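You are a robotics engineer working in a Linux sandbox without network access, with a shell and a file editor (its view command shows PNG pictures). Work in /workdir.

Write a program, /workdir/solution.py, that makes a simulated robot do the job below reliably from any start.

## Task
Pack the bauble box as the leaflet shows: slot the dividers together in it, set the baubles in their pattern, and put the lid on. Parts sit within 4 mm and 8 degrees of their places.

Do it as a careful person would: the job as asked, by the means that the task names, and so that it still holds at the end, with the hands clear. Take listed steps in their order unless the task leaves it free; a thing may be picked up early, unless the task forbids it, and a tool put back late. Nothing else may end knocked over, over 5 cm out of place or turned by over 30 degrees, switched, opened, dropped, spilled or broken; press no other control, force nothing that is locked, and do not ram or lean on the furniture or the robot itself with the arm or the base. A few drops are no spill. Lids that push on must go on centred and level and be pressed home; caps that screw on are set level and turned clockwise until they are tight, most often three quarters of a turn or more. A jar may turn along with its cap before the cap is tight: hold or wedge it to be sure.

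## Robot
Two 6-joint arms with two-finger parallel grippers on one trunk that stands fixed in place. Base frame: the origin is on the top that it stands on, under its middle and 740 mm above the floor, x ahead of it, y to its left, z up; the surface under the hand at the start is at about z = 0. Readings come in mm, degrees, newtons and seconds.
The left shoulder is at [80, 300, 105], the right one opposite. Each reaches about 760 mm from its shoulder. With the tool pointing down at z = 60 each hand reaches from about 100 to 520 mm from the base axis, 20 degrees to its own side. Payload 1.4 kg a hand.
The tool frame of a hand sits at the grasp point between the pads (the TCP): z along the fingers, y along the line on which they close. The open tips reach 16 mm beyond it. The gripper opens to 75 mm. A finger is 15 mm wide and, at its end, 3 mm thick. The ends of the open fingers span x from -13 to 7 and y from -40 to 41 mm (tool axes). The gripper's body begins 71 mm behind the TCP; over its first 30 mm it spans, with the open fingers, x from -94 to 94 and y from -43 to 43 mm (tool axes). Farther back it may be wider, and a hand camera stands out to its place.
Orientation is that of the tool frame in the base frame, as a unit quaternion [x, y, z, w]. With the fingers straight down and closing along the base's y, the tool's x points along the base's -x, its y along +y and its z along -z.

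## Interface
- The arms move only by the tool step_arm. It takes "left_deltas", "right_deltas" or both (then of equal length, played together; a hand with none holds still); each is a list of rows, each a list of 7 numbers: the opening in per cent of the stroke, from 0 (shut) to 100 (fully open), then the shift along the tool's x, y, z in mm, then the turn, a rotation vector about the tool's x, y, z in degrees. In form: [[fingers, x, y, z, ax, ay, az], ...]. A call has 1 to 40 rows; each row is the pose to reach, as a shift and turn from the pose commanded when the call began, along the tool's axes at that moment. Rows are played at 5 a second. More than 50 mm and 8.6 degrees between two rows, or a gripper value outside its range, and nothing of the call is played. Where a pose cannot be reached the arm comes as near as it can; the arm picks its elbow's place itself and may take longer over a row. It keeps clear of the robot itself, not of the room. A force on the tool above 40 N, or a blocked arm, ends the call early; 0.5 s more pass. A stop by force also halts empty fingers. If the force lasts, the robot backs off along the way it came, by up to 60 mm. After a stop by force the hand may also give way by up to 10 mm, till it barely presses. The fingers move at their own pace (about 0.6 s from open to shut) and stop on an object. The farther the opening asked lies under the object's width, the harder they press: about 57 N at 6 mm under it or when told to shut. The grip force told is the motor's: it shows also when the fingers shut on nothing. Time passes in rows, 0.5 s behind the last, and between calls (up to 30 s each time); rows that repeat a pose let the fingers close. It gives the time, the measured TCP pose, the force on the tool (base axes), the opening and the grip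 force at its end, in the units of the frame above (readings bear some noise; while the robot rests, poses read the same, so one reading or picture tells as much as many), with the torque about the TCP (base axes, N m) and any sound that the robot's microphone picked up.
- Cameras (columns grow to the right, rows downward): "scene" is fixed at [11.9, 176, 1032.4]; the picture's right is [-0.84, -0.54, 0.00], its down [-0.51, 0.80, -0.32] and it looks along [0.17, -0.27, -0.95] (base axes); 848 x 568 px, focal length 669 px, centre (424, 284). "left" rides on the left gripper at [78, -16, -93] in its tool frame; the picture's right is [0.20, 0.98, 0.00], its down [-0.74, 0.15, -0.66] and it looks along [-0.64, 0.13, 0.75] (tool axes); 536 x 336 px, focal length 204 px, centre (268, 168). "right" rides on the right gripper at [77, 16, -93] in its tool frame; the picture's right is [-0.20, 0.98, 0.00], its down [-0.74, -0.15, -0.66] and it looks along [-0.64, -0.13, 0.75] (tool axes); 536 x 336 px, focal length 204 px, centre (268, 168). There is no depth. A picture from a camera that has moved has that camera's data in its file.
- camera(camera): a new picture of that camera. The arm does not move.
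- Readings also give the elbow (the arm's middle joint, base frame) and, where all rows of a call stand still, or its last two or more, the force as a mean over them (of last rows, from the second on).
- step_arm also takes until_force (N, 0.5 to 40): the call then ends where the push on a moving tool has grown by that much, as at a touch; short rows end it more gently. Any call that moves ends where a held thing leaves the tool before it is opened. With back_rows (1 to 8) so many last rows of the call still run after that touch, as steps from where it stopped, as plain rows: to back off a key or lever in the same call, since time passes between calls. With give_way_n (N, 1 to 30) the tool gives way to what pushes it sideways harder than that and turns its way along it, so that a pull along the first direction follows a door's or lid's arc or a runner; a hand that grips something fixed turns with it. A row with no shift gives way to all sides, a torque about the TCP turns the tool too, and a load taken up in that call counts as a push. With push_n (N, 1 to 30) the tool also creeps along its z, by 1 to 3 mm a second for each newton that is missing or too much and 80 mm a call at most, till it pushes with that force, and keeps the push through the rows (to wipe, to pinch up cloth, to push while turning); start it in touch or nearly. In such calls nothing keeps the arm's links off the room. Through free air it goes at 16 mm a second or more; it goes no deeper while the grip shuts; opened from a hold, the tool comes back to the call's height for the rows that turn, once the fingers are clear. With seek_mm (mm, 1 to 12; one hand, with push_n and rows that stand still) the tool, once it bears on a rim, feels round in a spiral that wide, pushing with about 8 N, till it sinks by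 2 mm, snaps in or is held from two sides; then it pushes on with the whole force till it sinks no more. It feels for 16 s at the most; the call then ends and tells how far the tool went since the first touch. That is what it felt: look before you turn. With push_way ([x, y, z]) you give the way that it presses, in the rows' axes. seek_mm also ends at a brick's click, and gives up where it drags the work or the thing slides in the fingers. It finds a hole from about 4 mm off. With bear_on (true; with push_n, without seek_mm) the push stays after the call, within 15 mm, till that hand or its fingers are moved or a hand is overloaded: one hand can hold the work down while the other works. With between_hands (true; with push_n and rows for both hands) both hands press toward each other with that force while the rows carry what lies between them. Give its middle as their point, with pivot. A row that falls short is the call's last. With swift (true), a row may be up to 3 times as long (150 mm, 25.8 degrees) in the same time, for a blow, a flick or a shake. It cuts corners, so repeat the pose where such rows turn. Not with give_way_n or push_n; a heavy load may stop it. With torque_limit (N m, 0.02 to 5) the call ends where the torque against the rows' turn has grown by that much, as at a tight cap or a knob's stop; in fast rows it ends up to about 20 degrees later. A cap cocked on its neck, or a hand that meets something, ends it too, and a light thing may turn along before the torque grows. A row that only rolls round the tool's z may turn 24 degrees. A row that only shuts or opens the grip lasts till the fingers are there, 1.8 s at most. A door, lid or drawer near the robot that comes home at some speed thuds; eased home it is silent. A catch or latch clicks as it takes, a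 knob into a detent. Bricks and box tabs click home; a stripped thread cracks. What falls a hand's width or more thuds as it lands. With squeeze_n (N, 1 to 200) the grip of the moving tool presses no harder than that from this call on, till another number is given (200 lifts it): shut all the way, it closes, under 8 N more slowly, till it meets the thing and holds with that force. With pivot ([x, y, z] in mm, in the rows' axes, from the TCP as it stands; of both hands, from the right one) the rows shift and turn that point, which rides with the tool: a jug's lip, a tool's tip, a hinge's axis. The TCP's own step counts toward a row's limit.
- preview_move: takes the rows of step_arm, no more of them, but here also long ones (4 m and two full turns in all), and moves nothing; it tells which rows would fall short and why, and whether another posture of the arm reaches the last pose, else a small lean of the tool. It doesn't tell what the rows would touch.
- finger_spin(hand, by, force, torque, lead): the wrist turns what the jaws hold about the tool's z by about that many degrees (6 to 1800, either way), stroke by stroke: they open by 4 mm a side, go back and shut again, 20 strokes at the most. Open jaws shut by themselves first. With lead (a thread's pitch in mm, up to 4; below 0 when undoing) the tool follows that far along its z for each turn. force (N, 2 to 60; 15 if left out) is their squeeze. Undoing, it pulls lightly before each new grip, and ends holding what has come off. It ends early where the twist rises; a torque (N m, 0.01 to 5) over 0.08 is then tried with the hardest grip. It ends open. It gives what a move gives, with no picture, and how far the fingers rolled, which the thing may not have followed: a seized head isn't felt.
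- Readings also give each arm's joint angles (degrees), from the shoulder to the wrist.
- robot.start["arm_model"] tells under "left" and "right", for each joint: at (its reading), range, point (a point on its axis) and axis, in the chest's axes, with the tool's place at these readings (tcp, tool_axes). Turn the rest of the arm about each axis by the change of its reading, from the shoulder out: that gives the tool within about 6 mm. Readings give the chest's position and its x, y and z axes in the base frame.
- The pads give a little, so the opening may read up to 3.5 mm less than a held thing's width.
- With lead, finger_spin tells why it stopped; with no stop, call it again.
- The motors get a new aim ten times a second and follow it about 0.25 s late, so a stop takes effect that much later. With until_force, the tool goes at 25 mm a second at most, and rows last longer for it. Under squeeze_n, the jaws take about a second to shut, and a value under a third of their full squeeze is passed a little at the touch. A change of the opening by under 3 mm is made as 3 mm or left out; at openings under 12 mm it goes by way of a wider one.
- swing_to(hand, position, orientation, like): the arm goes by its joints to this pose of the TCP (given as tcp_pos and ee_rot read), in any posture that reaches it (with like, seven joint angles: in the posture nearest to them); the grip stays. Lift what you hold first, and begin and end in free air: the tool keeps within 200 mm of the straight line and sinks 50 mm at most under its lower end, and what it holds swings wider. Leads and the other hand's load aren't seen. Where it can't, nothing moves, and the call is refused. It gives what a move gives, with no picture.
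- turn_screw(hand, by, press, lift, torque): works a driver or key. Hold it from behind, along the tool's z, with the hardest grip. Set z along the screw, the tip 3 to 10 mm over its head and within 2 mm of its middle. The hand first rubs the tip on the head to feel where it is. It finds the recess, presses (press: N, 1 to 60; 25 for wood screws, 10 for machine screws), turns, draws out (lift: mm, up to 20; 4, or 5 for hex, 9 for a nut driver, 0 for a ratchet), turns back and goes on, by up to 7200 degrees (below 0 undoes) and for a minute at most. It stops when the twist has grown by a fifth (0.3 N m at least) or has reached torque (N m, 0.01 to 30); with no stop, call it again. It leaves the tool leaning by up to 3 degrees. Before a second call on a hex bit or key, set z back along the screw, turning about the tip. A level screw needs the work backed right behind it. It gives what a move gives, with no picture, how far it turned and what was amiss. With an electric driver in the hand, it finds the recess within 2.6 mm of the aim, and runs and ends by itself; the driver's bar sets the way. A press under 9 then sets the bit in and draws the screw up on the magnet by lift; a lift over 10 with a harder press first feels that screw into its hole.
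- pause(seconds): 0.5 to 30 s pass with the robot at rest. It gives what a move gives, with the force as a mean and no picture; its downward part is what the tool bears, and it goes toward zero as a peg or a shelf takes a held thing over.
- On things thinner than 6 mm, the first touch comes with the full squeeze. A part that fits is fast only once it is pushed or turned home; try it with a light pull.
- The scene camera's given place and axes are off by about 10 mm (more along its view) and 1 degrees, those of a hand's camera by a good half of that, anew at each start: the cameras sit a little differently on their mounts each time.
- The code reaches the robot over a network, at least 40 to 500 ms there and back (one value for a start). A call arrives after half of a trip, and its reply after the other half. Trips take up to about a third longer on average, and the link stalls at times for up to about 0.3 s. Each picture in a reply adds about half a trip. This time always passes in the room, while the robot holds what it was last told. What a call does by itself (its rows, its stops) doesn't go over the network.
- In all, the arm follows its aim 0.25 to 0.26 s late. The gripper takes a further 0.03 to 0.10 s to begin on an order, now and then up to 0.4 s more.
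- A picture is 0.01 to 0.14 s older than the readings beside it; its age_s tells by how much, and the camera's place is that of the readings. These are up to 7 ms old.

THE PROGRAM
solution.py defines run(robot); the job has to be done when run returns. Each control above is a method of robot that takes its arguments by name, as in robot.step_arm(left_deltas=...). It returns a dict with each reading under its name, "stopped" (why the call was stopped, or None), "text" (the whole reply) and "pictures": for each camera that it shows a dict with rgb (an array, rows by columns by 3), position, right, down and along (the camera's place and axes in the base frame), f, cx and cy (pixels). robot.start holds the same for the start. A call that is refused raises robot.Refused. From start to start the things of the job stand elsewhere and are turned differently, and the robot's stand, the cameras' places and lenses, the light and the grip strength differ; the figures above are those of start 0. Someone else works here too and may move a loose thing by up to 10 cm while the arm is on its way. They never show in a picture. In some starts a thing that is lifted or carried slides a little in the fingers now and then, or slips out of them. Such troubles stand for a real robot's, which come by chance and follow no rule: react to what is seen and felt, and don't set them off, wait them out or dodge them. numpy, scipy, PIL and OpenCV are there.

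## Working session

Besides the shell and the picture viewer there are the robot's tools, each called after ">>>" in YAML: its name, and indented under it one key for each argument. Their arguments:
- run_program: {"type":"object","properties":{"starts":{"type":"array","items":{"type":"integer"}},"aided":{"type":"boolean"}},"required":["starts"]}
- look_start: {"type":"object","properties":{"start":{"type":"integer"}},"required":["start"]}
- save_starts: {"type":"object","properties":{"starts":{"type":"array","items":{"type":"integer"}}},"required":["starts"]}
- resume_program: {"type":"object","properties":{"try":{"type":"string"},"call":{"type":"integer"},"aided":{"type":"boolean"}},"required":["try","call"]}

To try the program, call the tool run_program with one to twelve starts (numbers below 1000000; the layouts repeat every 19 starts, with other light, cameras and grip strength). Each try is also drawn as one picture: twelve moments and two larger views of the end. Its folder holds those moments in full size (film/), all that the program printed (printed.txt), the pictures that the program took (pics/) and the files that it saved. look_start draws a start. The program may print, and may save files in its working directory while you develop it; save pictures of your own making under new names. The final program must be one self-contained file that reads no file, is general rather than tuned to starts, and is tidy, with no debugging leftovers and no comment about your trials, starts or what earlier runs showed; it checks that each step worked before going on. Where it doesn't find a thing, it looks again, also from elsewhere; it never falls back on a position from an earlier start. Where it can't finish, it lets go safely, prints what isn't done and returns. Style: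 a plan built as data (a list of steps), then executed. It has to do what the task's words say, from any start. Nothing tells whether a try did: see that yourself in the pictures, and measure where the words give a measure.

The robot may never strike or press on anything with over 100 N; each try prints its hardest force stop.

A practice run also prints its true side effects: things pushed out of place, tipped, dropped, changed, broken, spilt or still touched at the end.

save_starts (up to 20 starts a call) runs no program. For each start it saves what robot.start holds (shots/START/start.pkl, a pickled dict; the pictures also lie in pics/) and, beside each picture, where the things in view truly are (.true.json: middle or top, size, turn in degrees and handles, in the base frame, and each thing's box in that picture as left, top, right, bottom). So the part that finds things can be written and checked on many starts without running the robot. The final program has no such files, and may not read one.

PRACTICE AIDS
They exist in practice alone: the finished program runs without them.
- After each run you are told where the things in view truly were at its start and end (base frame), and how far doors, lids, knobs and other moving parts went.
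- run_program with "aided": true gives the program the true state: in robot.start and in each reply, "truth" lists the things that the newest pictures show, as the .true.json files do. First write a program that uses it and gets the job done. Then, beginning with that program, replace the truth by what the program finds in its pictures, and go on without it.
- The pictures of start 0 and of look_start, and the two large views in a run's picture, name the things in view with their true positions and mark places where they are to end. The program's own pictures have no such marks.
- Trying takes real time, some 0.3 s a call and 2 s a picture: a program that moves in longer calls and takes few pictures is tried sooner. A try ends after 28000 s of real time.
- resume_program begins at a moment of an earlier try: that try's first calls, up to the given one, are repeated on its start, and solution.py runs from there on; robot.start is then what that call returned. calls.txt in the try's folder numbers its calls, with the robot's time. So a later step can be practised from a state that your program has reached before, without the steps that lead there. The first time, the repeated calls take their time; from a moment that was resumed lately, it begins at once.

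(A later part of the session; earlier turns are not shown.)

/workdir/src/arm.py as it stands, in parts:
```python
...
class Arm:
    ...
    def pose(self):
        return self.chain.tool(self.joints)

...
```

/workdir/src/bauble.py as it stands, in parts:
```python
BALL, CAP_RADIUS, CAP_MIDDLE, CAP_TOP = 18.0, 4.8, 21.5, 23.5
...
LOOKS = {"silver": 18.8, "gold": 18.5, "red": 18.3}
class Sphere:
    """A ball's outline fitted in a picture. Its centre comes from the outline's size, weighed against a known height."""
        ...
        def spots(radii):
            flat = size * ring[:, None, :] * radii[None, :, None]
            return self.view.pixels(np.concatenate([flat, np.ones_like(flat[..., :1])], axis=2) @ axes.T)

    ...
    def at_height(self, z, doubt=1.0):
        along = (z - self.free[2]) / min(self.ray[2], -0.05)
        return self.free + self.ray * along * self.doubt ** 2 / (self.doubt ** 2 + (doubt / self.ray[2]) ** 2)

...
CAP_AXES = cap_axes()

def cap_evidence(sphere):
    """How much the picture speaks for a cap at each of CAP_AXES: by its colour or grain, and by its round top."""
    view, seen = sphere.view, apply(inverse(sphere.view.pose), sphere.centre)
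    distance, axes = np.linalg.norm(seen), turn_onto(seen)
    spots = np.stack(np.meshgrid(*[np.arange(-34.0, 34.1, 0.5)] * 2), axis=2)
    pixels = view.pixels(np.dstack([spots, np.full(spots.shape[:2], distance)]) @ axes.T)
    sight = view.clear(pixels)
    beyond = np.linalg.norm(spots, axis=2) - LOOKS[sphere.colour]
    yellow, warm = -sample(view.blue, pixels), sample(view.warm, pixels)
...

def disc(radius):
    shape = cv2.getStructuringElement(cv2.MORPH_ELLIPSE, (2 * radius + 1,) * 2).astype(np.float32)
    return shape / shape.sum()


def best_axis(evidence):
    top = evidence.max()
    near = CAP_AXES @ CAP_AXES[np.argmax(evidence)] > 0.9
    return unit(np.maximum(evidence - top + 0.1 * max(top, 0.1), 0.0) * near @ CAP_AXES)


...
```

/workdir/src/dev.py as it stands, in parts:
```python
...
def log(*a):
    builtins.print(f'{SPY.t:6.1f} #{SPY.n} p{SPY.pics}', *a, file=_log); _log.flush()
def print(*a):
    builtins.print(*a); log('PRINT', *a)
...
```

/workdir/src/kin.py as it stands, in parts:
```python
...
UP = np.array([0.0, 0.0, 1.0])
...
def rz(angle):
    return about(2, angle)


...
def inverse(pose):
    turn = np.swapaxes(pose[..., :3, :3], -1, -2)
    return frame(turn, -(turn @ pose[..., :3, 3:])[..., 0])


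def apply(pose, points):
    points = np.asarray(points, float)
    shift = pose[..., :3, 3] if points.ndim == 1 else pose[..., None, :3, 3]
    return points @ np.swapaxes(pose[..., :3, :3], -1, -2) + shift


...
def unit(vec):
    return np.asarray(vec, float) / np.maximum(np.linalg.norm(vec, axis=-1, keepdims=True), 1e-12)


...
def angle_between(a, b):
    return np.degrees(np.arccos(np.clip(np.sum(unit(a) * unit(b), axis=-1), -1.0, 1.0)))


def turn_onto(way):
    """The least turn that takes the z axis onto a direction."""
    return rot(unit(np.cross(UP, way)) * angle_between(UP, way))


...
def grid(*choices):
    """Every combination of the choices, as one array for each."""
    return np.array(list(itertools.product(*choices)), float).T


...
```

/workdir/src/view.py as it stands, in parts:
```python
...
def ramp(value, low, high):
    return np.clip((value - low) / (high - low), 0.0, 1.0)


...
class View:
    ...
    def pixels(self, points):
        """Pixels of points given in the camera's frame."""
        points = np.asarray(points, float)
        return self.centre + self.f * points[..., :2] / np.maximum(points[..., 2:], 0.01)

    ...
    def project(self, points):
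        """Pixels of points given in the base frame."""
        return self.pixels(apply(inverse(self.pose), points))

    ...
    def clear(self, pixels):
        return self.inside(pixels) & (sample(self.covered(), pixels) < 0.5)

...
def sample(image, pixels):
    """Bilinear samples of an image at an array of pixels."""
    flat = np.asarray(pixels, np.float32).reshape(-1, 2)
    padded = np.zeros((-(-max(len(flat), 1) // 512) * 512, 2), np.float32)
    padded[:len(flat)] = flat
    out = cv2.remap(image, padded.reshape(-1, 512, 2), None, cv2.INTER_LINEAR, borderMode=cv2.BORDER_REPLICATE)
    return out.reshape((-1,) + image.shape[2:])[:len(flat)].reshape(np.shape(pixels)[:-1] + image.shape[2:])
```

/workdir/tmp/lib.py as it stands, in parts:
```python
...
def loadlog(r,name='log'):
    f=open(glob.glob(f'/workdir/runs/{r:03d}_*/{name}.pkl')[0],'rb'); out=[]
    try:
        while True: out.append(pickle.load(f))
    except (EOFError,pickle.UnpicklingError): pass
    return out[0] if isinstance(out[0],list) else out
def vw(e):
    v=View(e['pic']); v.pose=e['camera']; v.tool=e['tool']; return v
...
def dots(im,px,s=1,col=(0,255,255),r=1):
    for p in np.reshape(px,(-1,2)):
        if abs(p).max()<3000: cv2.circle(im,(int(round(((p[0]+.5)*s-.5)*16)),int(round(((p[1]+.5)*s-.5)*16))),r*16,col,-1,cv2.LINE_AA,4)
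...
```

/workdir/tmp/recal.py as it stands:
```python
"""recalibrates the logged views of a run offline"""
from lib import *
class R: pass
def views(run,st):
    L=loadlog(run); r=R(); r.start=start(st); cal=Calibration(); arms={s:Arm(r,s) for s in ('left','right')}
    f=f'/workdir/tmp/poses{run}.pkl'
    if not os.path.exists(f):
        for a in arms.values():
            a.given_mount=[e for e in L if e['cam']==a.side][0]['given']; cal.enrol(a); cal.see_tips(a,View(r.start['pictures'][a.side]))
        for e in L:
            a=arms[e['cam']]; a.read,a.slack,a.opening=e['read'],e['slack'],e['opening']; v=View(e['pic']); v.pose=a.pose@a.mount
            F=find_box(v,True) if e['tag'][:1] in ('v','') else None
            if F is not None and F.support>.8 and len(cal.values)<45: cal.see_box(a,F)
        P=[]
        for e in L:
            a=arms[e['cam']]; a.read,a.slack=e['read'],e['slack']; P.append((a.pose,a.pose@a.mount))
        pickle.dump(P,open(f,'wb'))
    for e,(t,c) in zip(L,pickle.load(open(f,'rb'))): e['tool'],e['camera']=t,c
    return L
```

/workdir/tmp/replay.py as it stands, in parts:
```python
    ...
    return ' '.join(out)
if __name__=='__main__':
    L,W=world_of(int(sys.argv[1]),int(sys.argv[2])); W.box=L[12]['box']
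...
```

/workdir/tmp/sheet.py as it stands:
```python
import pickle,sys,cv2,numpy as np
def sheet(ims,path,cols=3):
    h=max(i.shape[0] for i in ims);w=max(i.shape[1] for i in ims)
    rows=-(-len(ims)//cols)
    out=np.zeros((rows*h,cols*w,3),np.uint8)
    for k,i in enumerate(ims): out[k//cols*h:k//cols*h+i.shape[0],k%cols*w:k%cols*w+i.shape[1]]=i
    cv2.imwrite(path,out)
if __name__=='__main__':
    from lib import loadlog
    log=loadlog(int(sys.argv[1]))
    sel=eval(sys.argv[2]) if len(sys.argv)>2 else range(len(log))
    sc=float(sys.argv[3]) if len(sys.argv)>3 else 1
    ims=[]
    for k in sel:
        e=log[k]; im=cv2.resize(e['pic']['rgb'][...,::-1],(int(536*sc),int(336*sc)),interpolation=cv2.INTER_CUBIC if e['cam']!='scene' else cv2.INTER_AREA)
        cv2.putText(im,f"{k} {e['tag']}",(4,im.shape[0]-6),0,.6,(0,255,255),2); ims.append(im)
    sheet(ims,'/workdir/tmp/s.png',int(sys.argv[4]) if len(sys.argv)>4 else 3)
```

View /workdir/tmp/s.png

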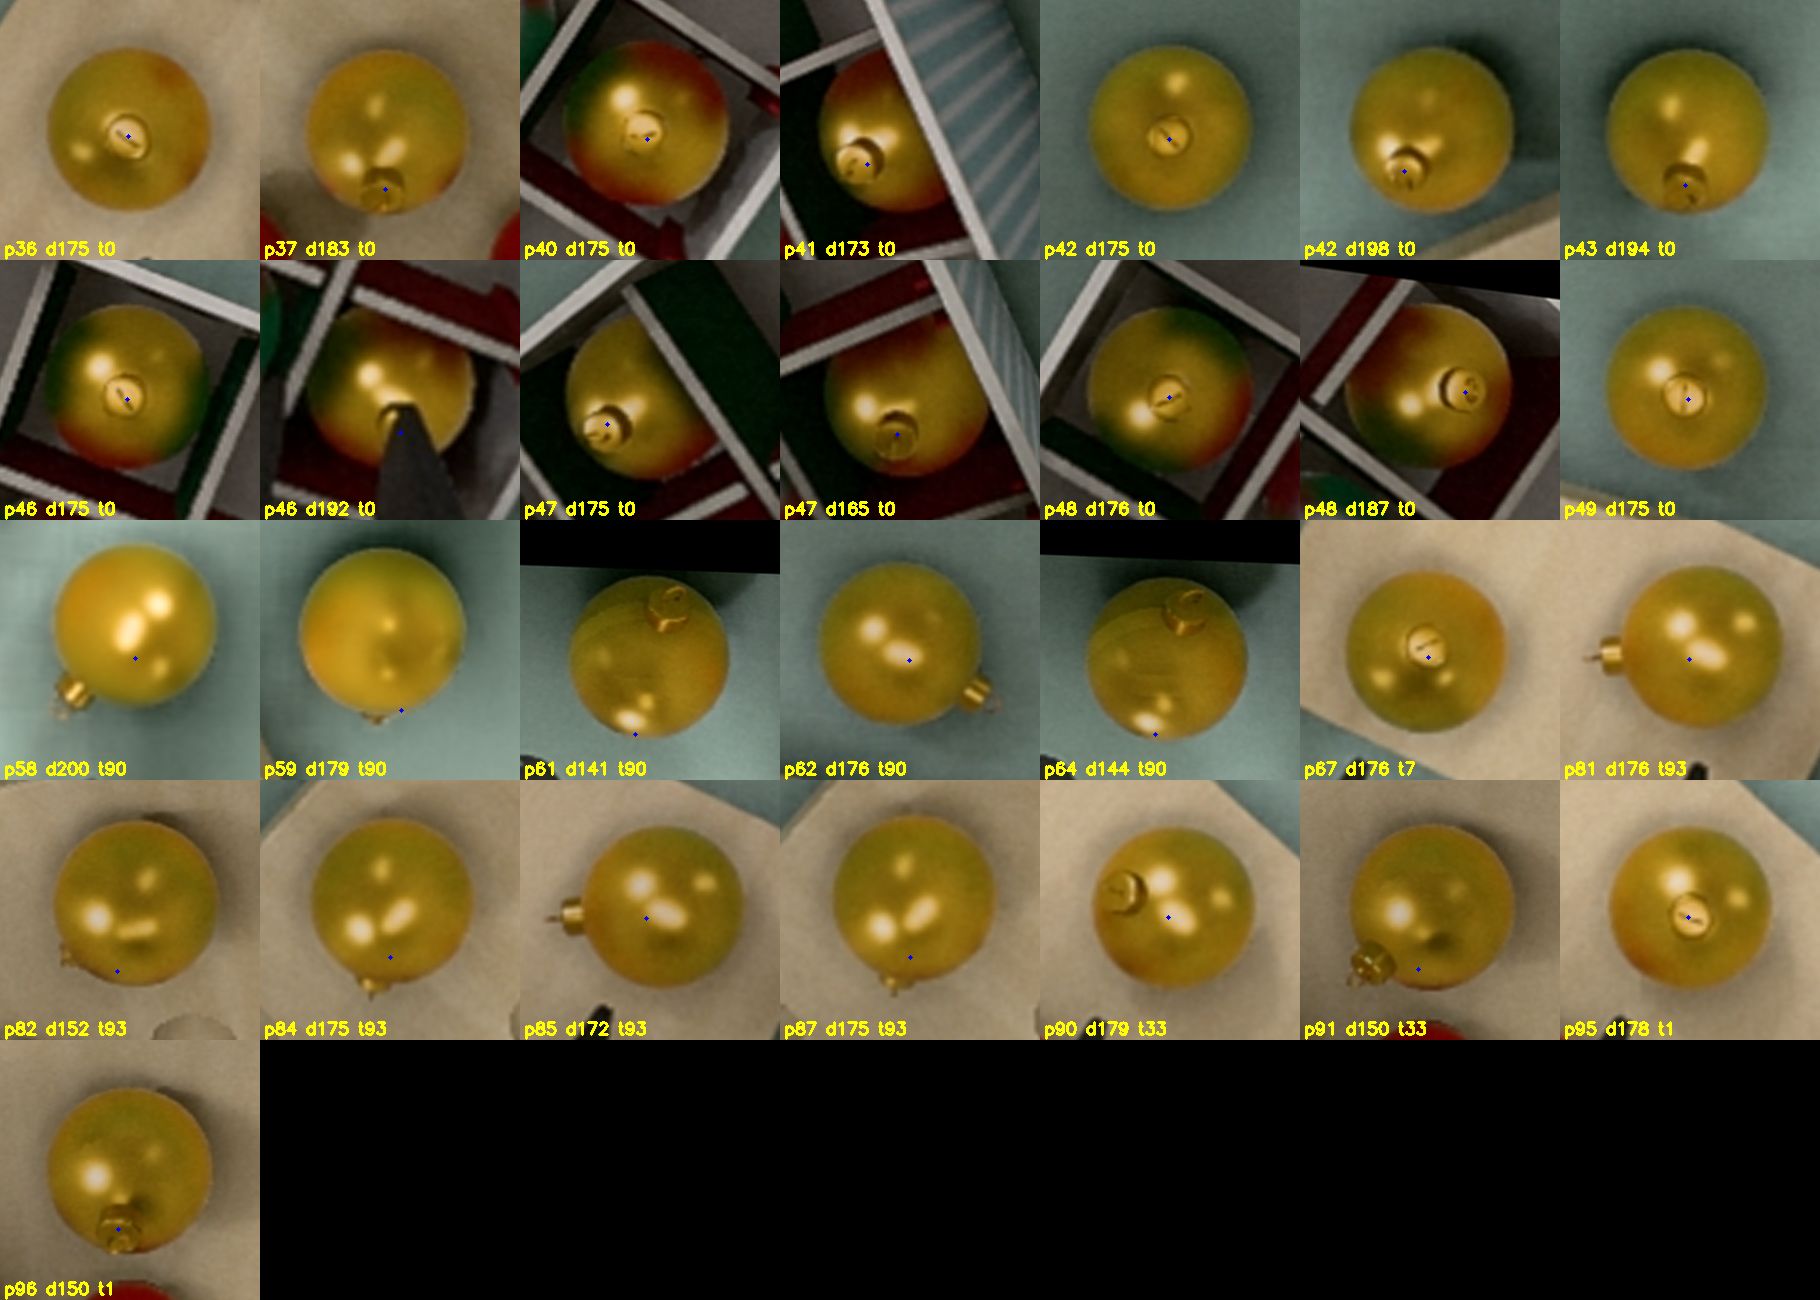

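```bash
cd /workdir/tmp && cat t26.py | head -50; ls -la ../runs/*/log.pkl; cat > mkset.py <<'EOF'
"""bauble sightings with truth: pickles of (run, pic, colour, tilt, truth centre, entry)"""
from recal import *
out=[]
for run,st,old in eval(sys.argv[1]):
    L=views(run,st) if old else loadlog(run)
    for k,e in enumerate(L):
        if e['cam']=='scene' or not e.get('truth') or (not old and 'calibrate' in e['tag']): continue
        v=None; items=[]
        for t in e['truth']:
            if t['name'].endswith(' bauble'):
                c=np.array(t['centre'])-[0,0,3*np.cos(np.radians(t['tilt']))]
                if np.linalg.norm(c-e['camera'][:3,3])<260 and c[2]<40 and angle_between(c-e['camera'][:3,3],-UP)<62:
                    v=v or vw(e)
                    if v.clear(v.project(c+15*grid(*[(-1,1)]*3).T/1.7)).all(): items.append((t['name'].split()[0],t['tilt'],c))
        if items:
            B=[t for t in e['truth'] if t['name']=='bauble box']
            out.append(dict(run=run,k=k+1,pic=e['pic'],camera=e['camera'],tool=e['tool'],items=items,box=e.get('box'),held=e.get('held')))
    print(run,len(out),flush=True)
pickle.dump(out,open(sys.argv[2],'wb'))
EOF
python3 mkset.py "[(9,12,1),(909,5,1),(10,8,1),(910,13,1),(11,8,0),(911,0,0),(12,8,0)]" set1.pkl
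```

```text
from recal import *
from t23 import crop
rows={c:[] for c in ('red','gold','silver')}; ims=[]; miss={c:0 for c in rows}; fp=0
for run,st in ((9,12),(909,5),(10,8),(910,13)):
    for k,e in enumerate(views(run,st)):
        if e['tag'][:1]=='o' and run in (9,909): continue
        v=vw(e)
        for col in rows:
            F=find_spheres(v,col); T=[t for t in e['truth'] if t['name']==col+' bauble']
            for s in F:
                d=[np.linalg.norm(np.cross(s.ray,np.array(t['centre'])-v.pose[:3,3])) for t in T]
                if not T or min(d)>9: print('false',run,k,col,s.free,s.support,s.filled); continue
                t=T[np.argmin(d)]; c=np.array(t['centre'],float)-[0,0,3*np.cos(np.radians(t['tilt']))]; dist=np.linalg.norm(c-v.pose[:3,3])
                t['hit']=1
                if dist<250 and t['centre'][2]<40 and s.sight>.85:
                    s.centre=s.free; ev=cap_evidence(s); a=best_axis(ev); slant=angle_between(-s.ray,UP)
                    tilt=angle_between(a,UP); rows[col].append((dist,(s.free-c)@s.ray,np.linalg.norm(np.cross(s.ray,s.free-c)),s.support,slant,abs(tilt-t['tilt']),ev.max()))
                    if (abs(tilt-t['tilt'])>6 and slant<45) or t['tilt']>20:
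                        im=crop(v,s.free,140,34); cv2.putText(im,f"{run}/{k} {dist:.0f} t{t['tilt']} {tilt:.0f}",(2,134),0,.38,(255,255,255),1); cv2.putText(im,f"{ev.max():.2f}",(2,12),0,.38,(255,255,255),1)
                        seen=apply(inverse(v.pose),s.free); p=apply(inverse(v.pose),s.free+21.5*a)@turn_onto(seen); dots(im,(p[:2]/p[2]*np.linalg.norm(seen)+34)*139/68,1,(255,0,0),2); ims.append(im)
            for t in T:
                c=np.array(t['centre'],float); p=v.project(c)
                if 'hit' not in t and np.linalg.norm(c-v.pose[:3,3])<420 and c[2]<40 and apply(inverse(v.pose),c)[2]>0 and v.inside(p,30) and sample(cv2.dilate(v.covered(),np.ones((31,31))),p[None])[0]<.1 and angle_between(v.pose[:3,3]-c,UP)<55:
                    miss[col]+=1; print('miss',run,k,col,c,round(np.linalg.norm(c-v.pose[:3,3])))
for c,r in rows.items():
    r=np.array(r); print(c,len(r),'missed',miss[c],'range err',np.percentile(r[:,1],[10,50,90]),'across',np.percentile(r[:,2],[50,90]),'support',np.percentile(r[:,3],[10,50]))
    print('    by distance',[(lo,np.median(r[(r[:,0]>lo)&(r[:,0]<lo+40),1]).round(1)) for lo in (90,130,170,210) if ((r[:,0]>lo)&(r[:,0]<lo+40)).any()])
    g=r[r[:,4]<45]
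    if len(g): print('    tilt err',len(g),np.percentile(g[:,5],[50,75,90,100]),'ev',np.percentile(g[:,6],[0,10,50]))
sheet(ims[:66],'tmp/s.png',11)
-rw-r--r-- 1 agent agent  11057779 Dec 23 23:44 ../runs/004_start16/log.pkl
-rw-r--r-- 1 agent agent  41896614 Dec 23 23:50 ../runs/005_start11/log.pkl
-rw-r--r-- 1 agent agent  12876666 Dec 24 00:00 ../runs/006_start10/log.pkl
-rw-r--r-- 1 agent agent   4350043 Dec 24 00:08 ../runs/008_start12/log.pkl
-rw-r--r-- 1 agent agent  22870912 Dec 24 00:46 ../runs/009_start12/log.pkl
-rw-r--r-- 1 agent agent  18514606 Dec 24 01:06 ../runs/010_start8/log.pkl
-rw-r--r-- 1 agent agent 137558376 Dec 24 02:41 ../runs/011_start8/log.pkl
-rw-r--r-- 1 agent agent  56009098 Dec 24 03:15 ../runs/012_start8/log.pkl
-rw-r--r-- 1 agent agent  22326366 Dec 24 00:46 ../runs/909_start5/log.pkl
-rw-r--r-- 1 agent agent  19603704 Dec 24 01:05 ../runs/910_start13/log.pkl
-rw-r--r-- 1 agent agent  34254023 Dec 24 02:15 ../runs/911_start0/log.pkl
-rw-r--r-- 1 agent agent   5980682 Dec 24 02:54 ../runs/912_start0/log.pkl
9 15
909 27
10 52
910 78
11 137
911 154
12 226
```

```bash
cd /workdir/tmp && cat > t37.py <<'EOF'
from lib import *
def crop(v,c,px=260,half=32,img=None):
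    seen=apply(inverse(v.pose),c); d=np.linalg.norm(seen); ax=turn_onto(seen)
    g=np.linspace(-half,half,px); spots=np.stack(np.meshgrid(g,g),axis=2)
    p=v.pixels(np.dstack([spots,np.full(spots.shape[:2],d)])@ax.T).astype(np.float32)
    return cv2.remap(np.clip(v.rgb[...,::-1],0,255).astype(np.uint8) if img is None else img,p,None,cv2.INTER_CUBIC)
def sightings(files,col,far=230):
    for f in files:
        for e in pickle.load(open(f,'rb')):
            I=[i for i in e['items'] if i[0]==col and np.linalg.norm(i[2]-e['camera'][:3,3])<far]
            if I:
                v=vw(e)
                for c,tilt,centre in I: yield e,v,tilt,centre
if __name__=='__main__':
    ims=[]
    for e,v,tilt,c in sightings(['set1.pkl'],'gold'):
        if e['run']!=12:
            im=crop(v,c,150); cv2.putText(im,f"{e['run']}/{e['k']} {np.linalg.norm(c-v.pose[:3,3]):.0f} t{tilt}",(2,144),0,.42,(255,255,255),1); ims.append(im)
    print(len(ims)); sheet(ims[:84],'s.png',12)
EOF
python3 t37.py
```

```text
77
```

View /workdir/tmp/s.png

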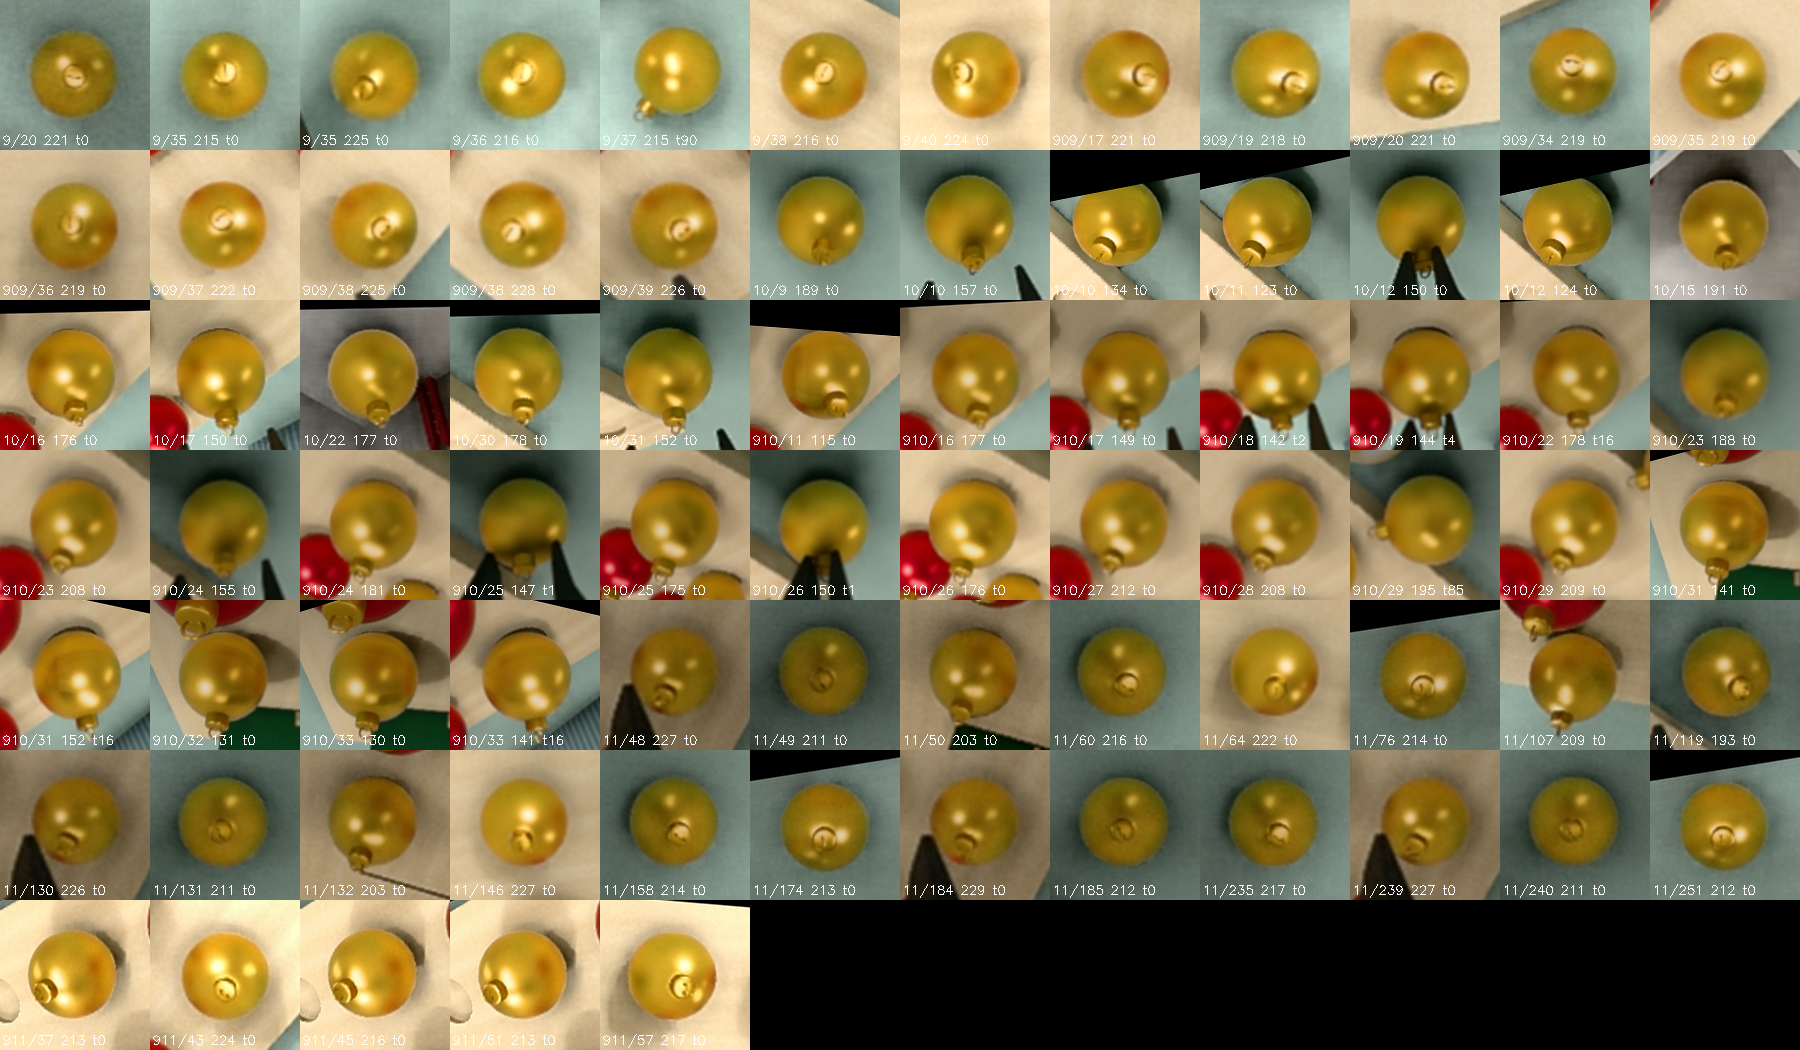

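```bash
cd /workdir/tmp && cat > t38.py <<'EOF'
from t37 import *
want={(12,36),(12,37),(12,40),(12,41),(12,46),(12,47),(12,58),(12,59),(12,61),(12,81),(12,82),(12,84),(12,91),(12,95),(9,20),(9,37),(909,39),(910,23),(910,22),(11,49),(11,146),(11,184),(911,43),(10,9),(10,22),(9,36)}
ims=[]
def g(x,s): return cv2.GaussianBlur(x,(0,0),s)
for e,v,tilt,c in sightings(['set1.pkl'],'gold'):
    if (e['run'],e['k']) in want:
        want.remove((e['run'],e['k']))
        I=np.log(v.rgb[...,0]*.5+v.rgb[...,1]*.5+20); J=np.log(np.maximum(v.rgb[...,0]*.5+v.rgb[...,1]*.5-.5*v.rgb[...,2],0)+20)
        a=g(I,.6); f1=np.maximum(g(a,1.)-a,0)*3500
        h=a-g(a,1.); f2=np.abs(h-g(h,1.))*7000
        a=g(J,.6); h=a-g(a,1.); f3=np.abs(h-g(h,1.))*7000
        im=[crop(v,c,150)]+[cv2.cvtColor(np.uint8(np.clip(crop(v,c,150,img=np.float32(f)),0,255)),cv2.COLOR_GRAY2BGR) for f in (f1,f2,f3)]
        cv2.putText(im[0],f"{e['run']}/{e['k']} {np.linalg.norm(c-v.pose[:3,3]):.0f} t{tilt}",(2,144),0,.42,(255,255,255),1); ims+=im
print(len(ims)); sheet(ims,'s.png',12)
EOF
python3 t38.py
```

```text
104
```

View /workdir/tmp/s.png

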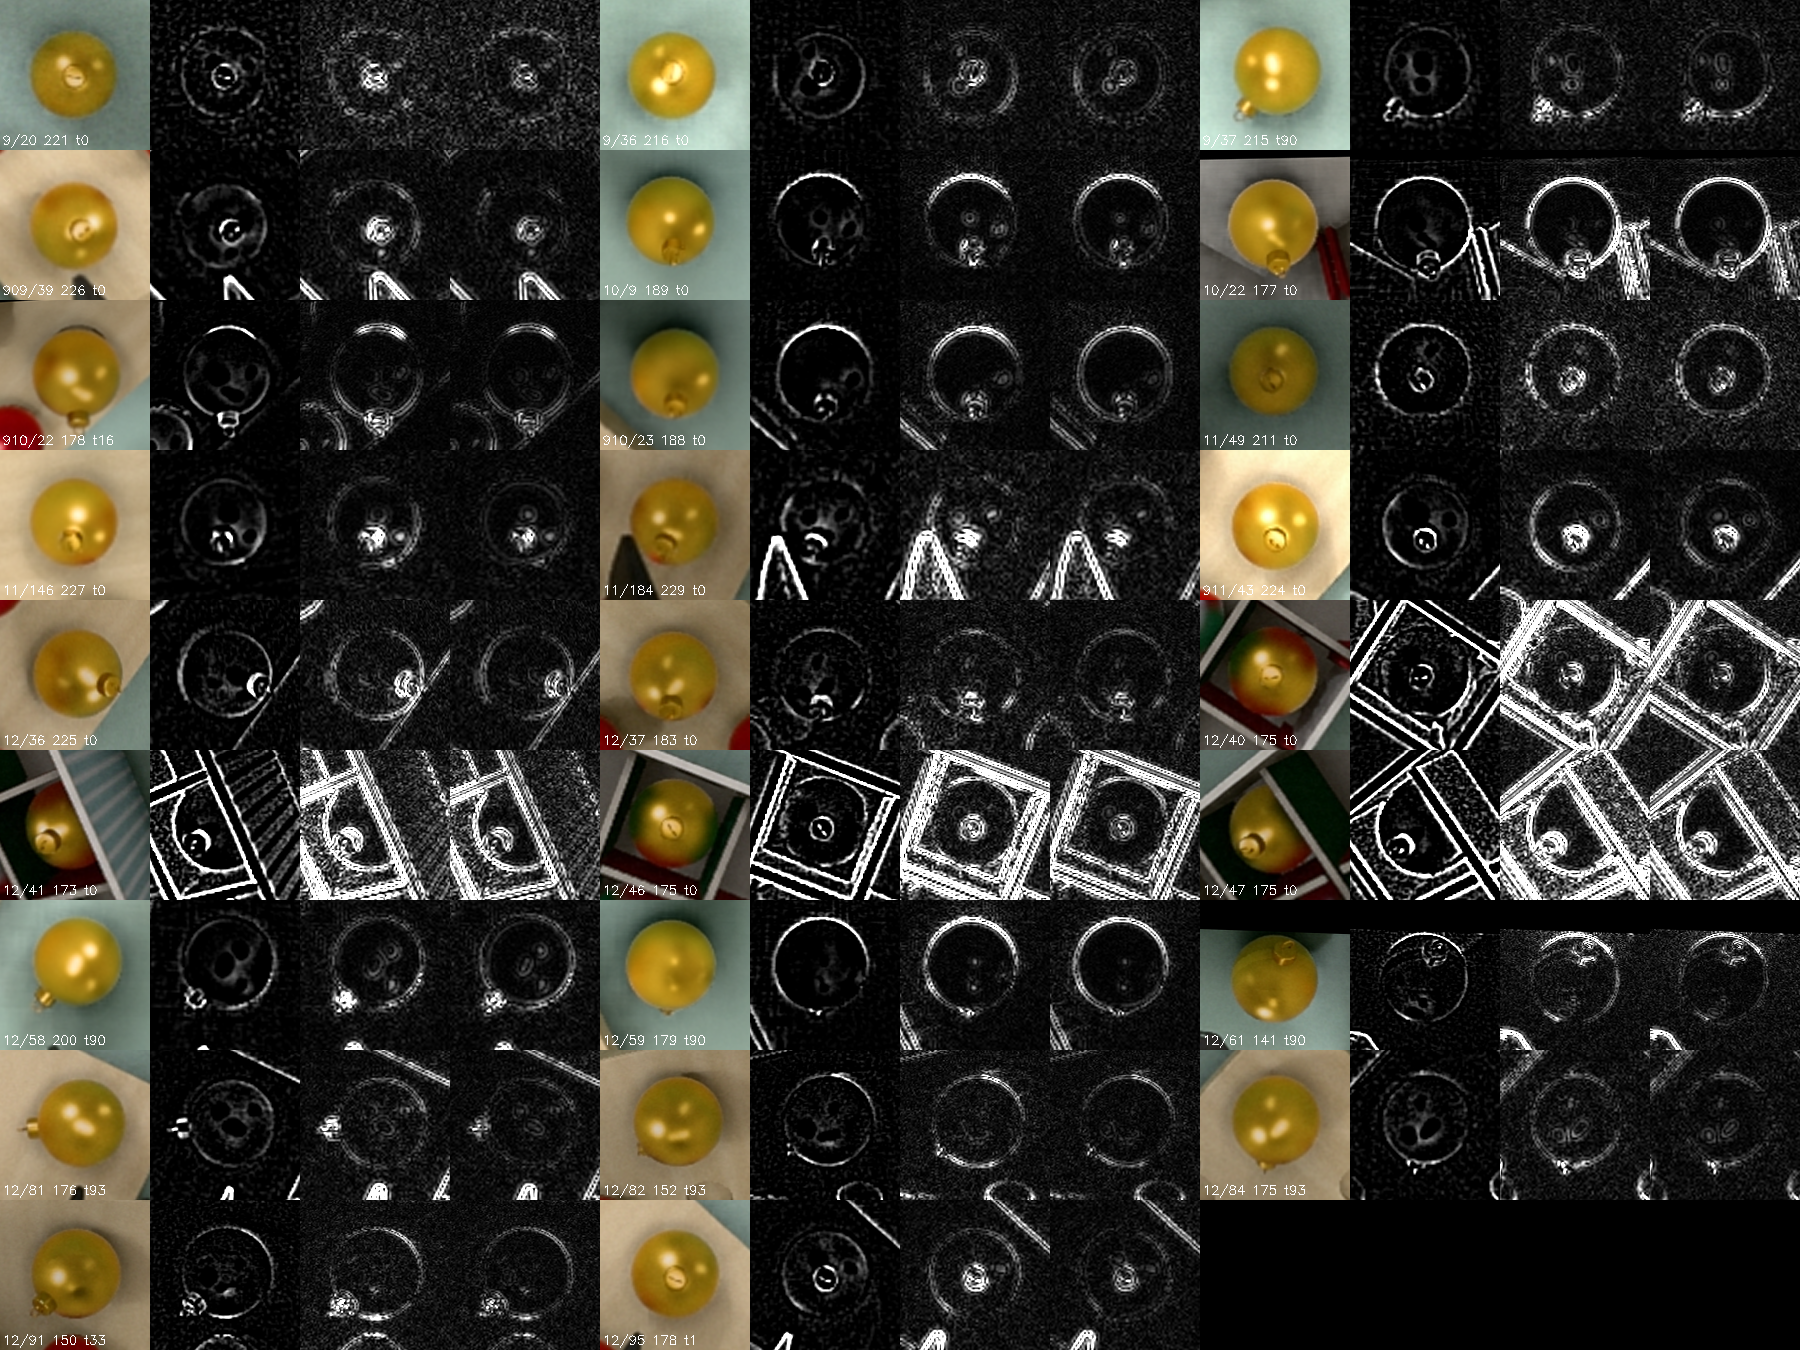

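```bash
cd /workdir/tmp && cat > t39.py <<'EOF'
from t37 import *
def g(x,s): return cv2.GaussianBlur(x,(0,0),s)
def grain(light,s0=1.0,s1=1.7,w=4.5,order=2):
    h=g(light,s0)
    for _ in range(order): h=h-g(h,s1)
    a,b=np.gradient(h); aa,ab,bb=g(a*a,w),g(a*b,w),g(b*b,w)
    m,d=(aa+bb)/2,np.hypot((aa-bb)/2,ab)
    return np.sqrt(np.maximum(m-1.15*d,0))
if __name__=='__main__':
  want={(12,36),(12,37),(12,40),(12,41),(12,46),(12,47),(12,58),(12,59),(12,61),(12,81),(12,82),(12,84),(12,91),(12,95),(9,20),(9,37),(909,39),(910,23),(910,22),(11,49),(11,146),(11,184),(911,43),(10,9),(10,22),(9,36),(910,29)}
  ims=[]
  for e,v,tilt,c in sightings(['set1.pkl'],'gold'):
    if (e['run'],e['k']) in want:
        want.remove((e['run'],e['k']))
        I=np.log(v.rgb[...,0]*.5+v.rgb[...,1]*.5+20)
        seen=apply(inverse(v.pose),c); d=np.linalg.norm(seen); ax=turn_onto(seen)
        spots = np.stack(np.meshgrid(*[np.arange(-34.0, 34.1, 0.5)] * 2), axis=2)
        px = v.pixels(np.dstack([spots, np.full(spots.shape[:2], d)]) @ ax.T); r=np.linalg.norm(spots,axis=2)
        light=sample(I,px); out=[]; txt=[]
        yellow=sample(-v.blue,px); warm=sample(v.warm,px)
        gate=g(np.float32(ramp(yellow,.3,.5)*ramp(-warm,-.8,-.55)*ramp(warm,-.2,-.05)),4.)
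        for f in (grain(light,order=1),grain(light)):
            n=np.median(f[r<16]); out.append(ramp(np.log(f/n+1e-6),0,np.log(8))*255); txt.append(f"{n*1e4:.1f} {f[r<24].max()*1e4:.0f}")
        out.append(gate*255)
        im=[cv2.resize(crop(v,c,150,34),(150,150))]+[cv2.resize(cv2.cvtColor(np.uint8(f),cv2.COLOR_GRAY2BGR),(150,150)) for f in out]
        for i,t in enumerate([f"{e['run']}/{e['k']} {np.linalg.norm(c-v.pose[:3,3]):.0f} t{tilt}"]+txt): cv2.putText(im[i],t,(2,144),0,.42,(0,255,255),1)
        ims+=im
  print(len(ims)); sheet(ims,'s.png',12)
EOF
python3 t39.py
```

```text
108
```

View /workdir/tmp/s.png

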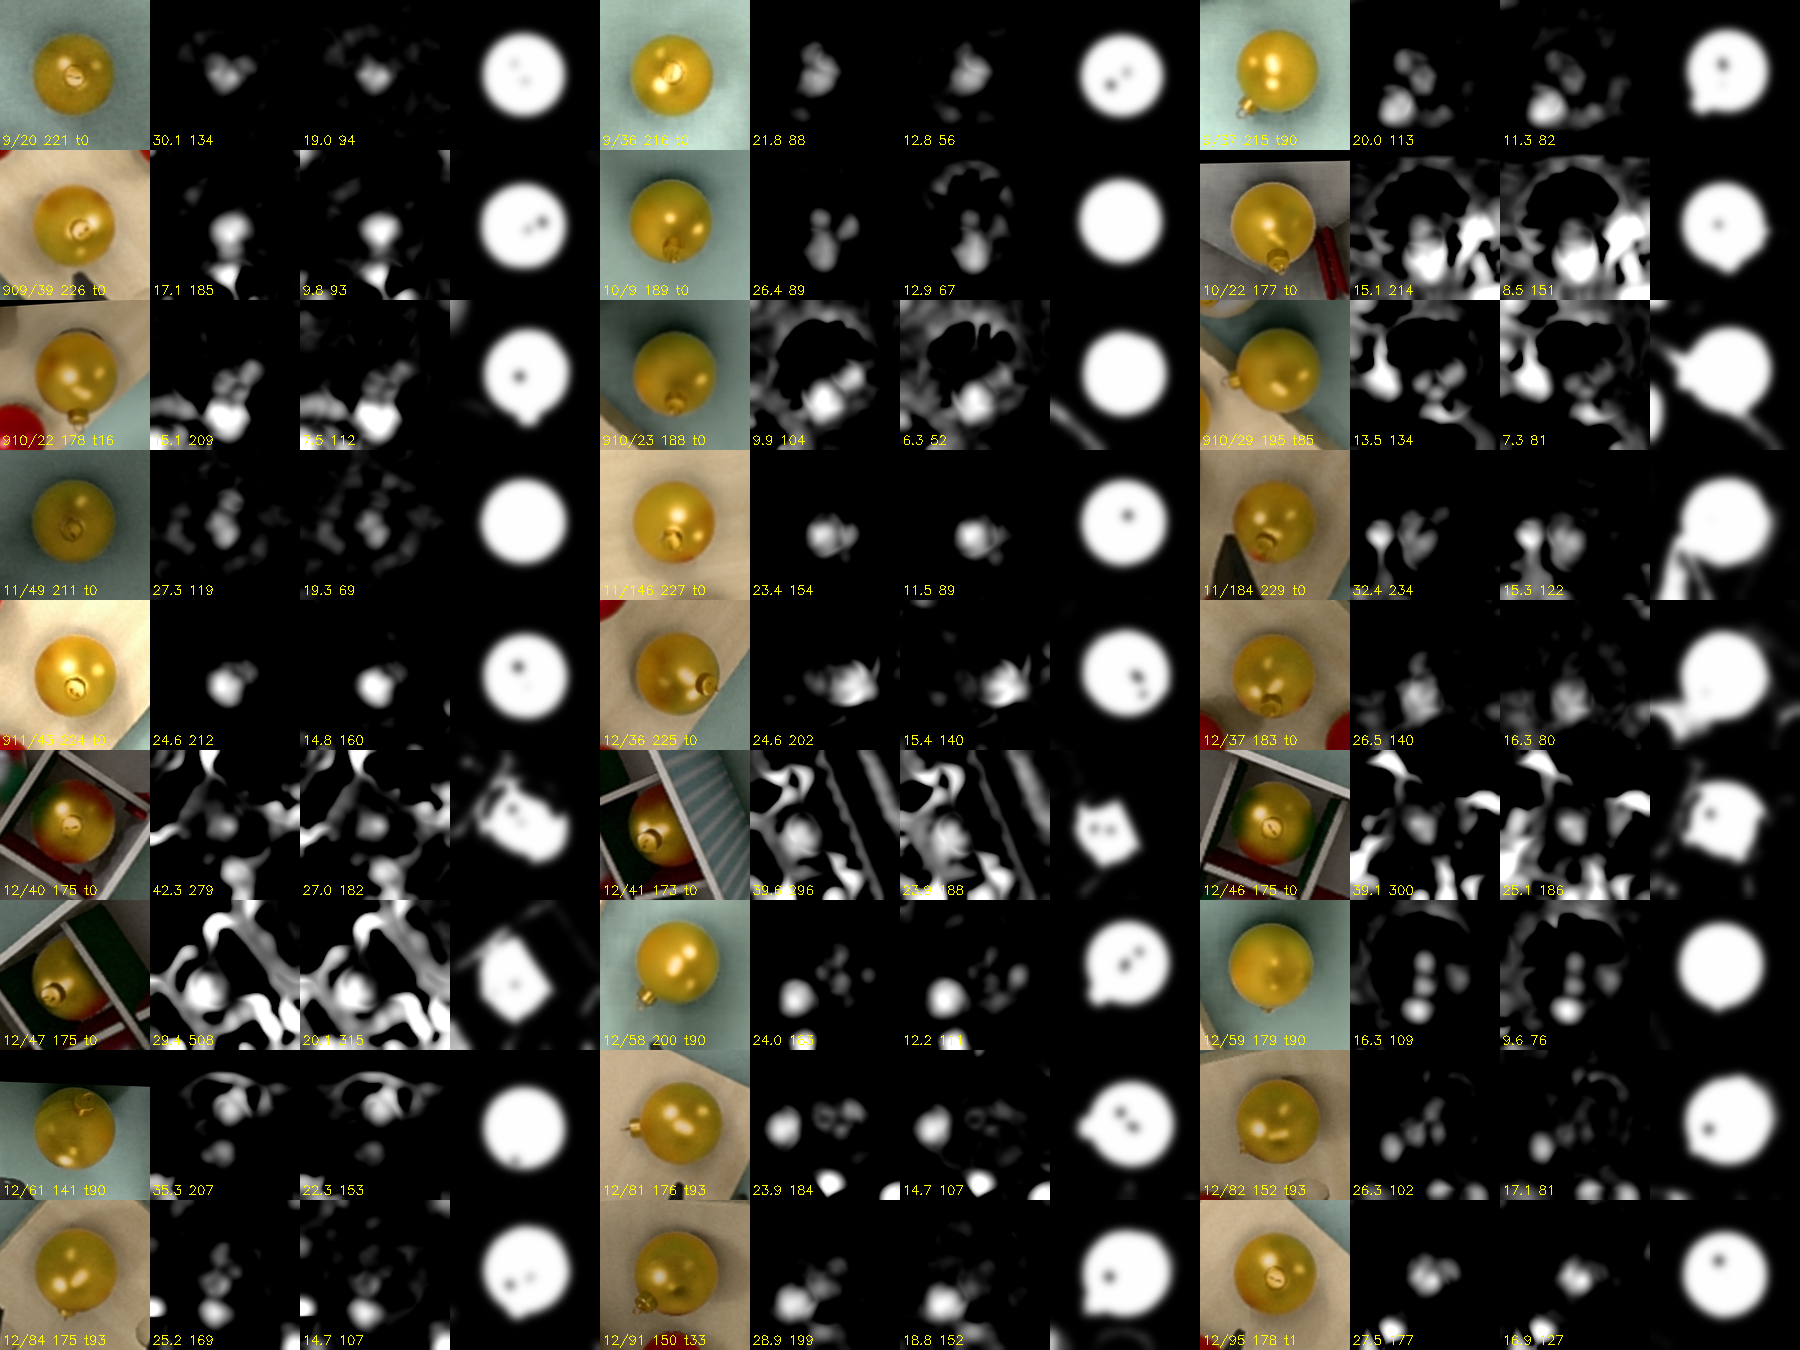

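```bash
cd /workdir && python3 - <<'EOF'
p='src/bauble.py'; s=open(p).read()
old=s[s.index('def cap_evidence(sphere):'):s.index('def disc(radius):')]
new='''def blurred(image, width):
    return cv2.GaussianBlur(np.float32(image), (0, 0), width)


def fine_detail(light, where):
    """How much sharp detail that runs in no one direction lies around each pixel; highlights and edges have little."""
    sharp = blurred(light, 1.0)
    for _ in range(2):
        sharp = sharp - blurred(sharp, 1.7)
    down, right = np.gradient(sharp)
    mean, directed = blurred((down ** 2 + right ** 2) * where, 5.0), (down + 1j * right) ** 2 * where
    return np.sqrt(np.maximum(mean - 1.1 * np.hypot(blurred(directed.real, 5.0), blurred(directed.imag, 5.0)), 0.0))


def cap_evidence(sphere, reach=34.0):
    """How much the picture speaks for a cap at each of CAP_AXES: by its colour or detail, and by its round top."""
    view, seen = sphere.view, apply(inverse(sphere.view.pose), sphere.centre)
    distance, axes = np.linalg.norm(seen), turn_onto(seen)
    spots = np.stack(np.meshgrid(*[np.arange(-34.0, 34.1, 0.5)] * 2), axis=2)
    pixels = view.pixels(np.dstack([spots, np.full(spots.shape[:2], distance)]) @ axes.T)
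    sight = cv2.erode(np.float32(view.clear(pixels)), np.ones((7, 7), np.uint8)) * (np.linalg.norm(spots, axis=2) < reach)
    beyond = np.linalg.norm(spots, axis=2) - LOOKS[sphere.colour]
    yellow, warm = -sample(view.blue, pixels), sample(view.warm, pixels)
    light = np.log(sample(view.grey, pixels) + 20.0)
    if sphere.colour == "gold":
        detail = fine_detail(light, sight * ramp(yellow, 0.25, 0.45) * ramp(-warm, -0.8, -0.6) * ramp(warm, -0.2, -0.05))
        front = 1.3 * (detail / max(detail[beyond < 7.0].max(), 0.007)) ** 2 - 0.3 * blurred(sight, 6.0)
        back = front * ramp(beyond, -3.0, 1.0)
    else:
        inner = ramp(yellow, *((0.15, 0.35) if sphere.colour == "red" else (0.25, 0.5))) * ramp(-warm, -0.8, -0.5)
        ground = np.percentile(yellow[np.abs(beyond - 10.0) < 3.0], 70)
        outer = ramp(yellow - max(ground, 0.1), 0.1, 0.35) * ramp(-warm, -0.8, -0.5) * (beyond > 1.0)
        lone = 1.0 - ramp(cv2.filter2D(np.float32(outer * (beyond > 9.5)), -1, disc(24)), 0.03, 0.12)
        outer = (1.6 * outer * lone - 0.15 * (beyond > 1.0)) * sight
        front, back = (cv2.filter2D(np.float32(part), -1, disc(12))
                       for part in (outer + (1.7 * inner - 0.6) * sight * (beyond <= 1.0), outer))

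    def at(image, points):
        return sample(np.float32(image), (points[..., :2] * distance / (distance + points[..., 2:]) + 34.0) * 2.0)

    ways = CAP_AXES @ view.pose[:3, :3] @ axes
    facing = ramp(-ways[:, 2], -0.25, 0.15)
    evidence = facing * at(front, CAP_MIDDLE * ways) + (1.0 - facing) * at(back, CAP_MIDDLE * ways)
    across = unit(np.cross(ways, [0.0, 1.0, 0.001]))
    ring = rz(np.arange(0.0, 360.0, 18.0))[:, :2, 0] @ np.stack([across, np.cross(ways, across)], axis=1)
    within, without = (at(blurred(light, 0.7), CAP_TOP * ways[:, None] + (CAP_RADIUS + k) * ring) for k in (-0.6, 0.6))
    round_top = np.sqrt(np.minimum(np.abs(without - within) / 0.15, 1.0)).mean(axis=1) ** 2
    plain = ramp(-ways[:, 2], 0.45, 0.7) * at(sight, CAP_MIDDLE * ways) * ramp(evidence, 0.0, 0.4)
    return evidence + ROUND * (round_top - 0.3) * plain


ROUND=1.3
'''
s=s.replace(old,new); open(p,'w').write(s)
EOF
cd tmp; cat > t40.py <<'EOF'
from t37 import *
import lib
files=sys.argv[2].split(',') if len(sys.argv)>2 else ['set1.pkl']
col=sys.argv[1]; S=[]
for e,v,tilt,c in sightings(files,col,225):
    inbox=e['box'] is not None and np.abs(apply(inverse(e['box']),c)[:2]).max()<69
    if e['held'] and np.linalg.norm(apply(e['tool'],e['held'][1][:3,3])-c)<10: continue
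    s=Sphere(v,c,col,.3)
    if not inbox and not (s.sight>.8 and s.support>.55): continue
    s.centre=c+np.random.RandomState(e['k']).randn(3)*[.8,.8,0] if inbox else s.at_height(round(c[2]))
    S.append((e,v,tilt,s,inbox,angle_between(-s.ray,UP)))
for R in (1.3,2.5,0):
    lib.ROUND=R; rows=[]; ims=[]
    for e,v,tilt,s,inbox,slant in S:
        ev=cap_evidence(s,15. if inbox else 34.); a=best_axis(ev); t=angle_between(a,UP)
        rows.append((slant,tilt,t,ev.max(),inbox))
        if R==1.3 and (abs(t-tilt)>6 or tilt>20 or inbox):
            im=crop(v,s.centre,140,34); cv2.putText(im,f"{e['run']}/{e['k']} t{tilt} {t:.0f}",(2,134),0,.42,(255,255,255),1); cv2.putText(im,f"{ev.max():.2f} s{slant:.0f}",(2,12),0,.42,(255,255,255),1)
            seen=apply(inverse(v.pose),s.centre); p=apply(inverse(v.pose),s.centre+21.5*a)@turn_onto(seen); dots(im,(p[:2]/p[2]*np.linalg.norm(seen)+34)*139/68,1,(255,0,0),2); ims.append(im)
    r=np.array(rows)
    for lo,hi in ((0,20),(20,40),(40,62)):
        g=r[(r[:,0]>=lo)&(r[:,0]<hi)&(r[:,1]<20)&(r[:,4]==0)]
        if len(g): print(R,'slant',lo,len(g),'err',np.percentile(abs(g[:,2]-g[:,1]),[50,75,90,100]),'ev',np.percentile(g[:,3],[0,10,50]))
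    if R==1.3: sheet(ims[:91],'s.png',13)
EOF
python3 t40.py gold
```

```text
1.3 slant 0 28 err [4.96 6.62 7.48 9.76] ev [0.96 1.07 1.23]
1.3 slant 20 22 err [2.31 5.55 5.92 9.59] ev [0.92 1.04 1.36]
1.3 slant 40 32 err [ 4.57 15.05 24.05 60.31] ev [0.52 0.99 1.13]
2.5 slant 0 28 err [4.73 6.16 6.86 9.76] ev [1.02 1.35 1.56]
2.5 slant 20 22 err [1.76 5.77 7.47 9.8 ] ev [0.91 1.29 1.76]
2.5 slant 40 32 err [ 3.93  8.36 14.12 36.16] ev [0.52 1.   1.55]
0 slant 0 28 err [5.76 7.35 8.11 8.54] ev [0.94 0.94 0.98]
0 slant 20 22 err [ 5.58  7.68  8.74 10.1 ] ev [0.96 0.98 0.99]
0 slant 40 32 err [14.64 27.25 48.33 60.31] ev [0.52 0.93 1.  ]
```

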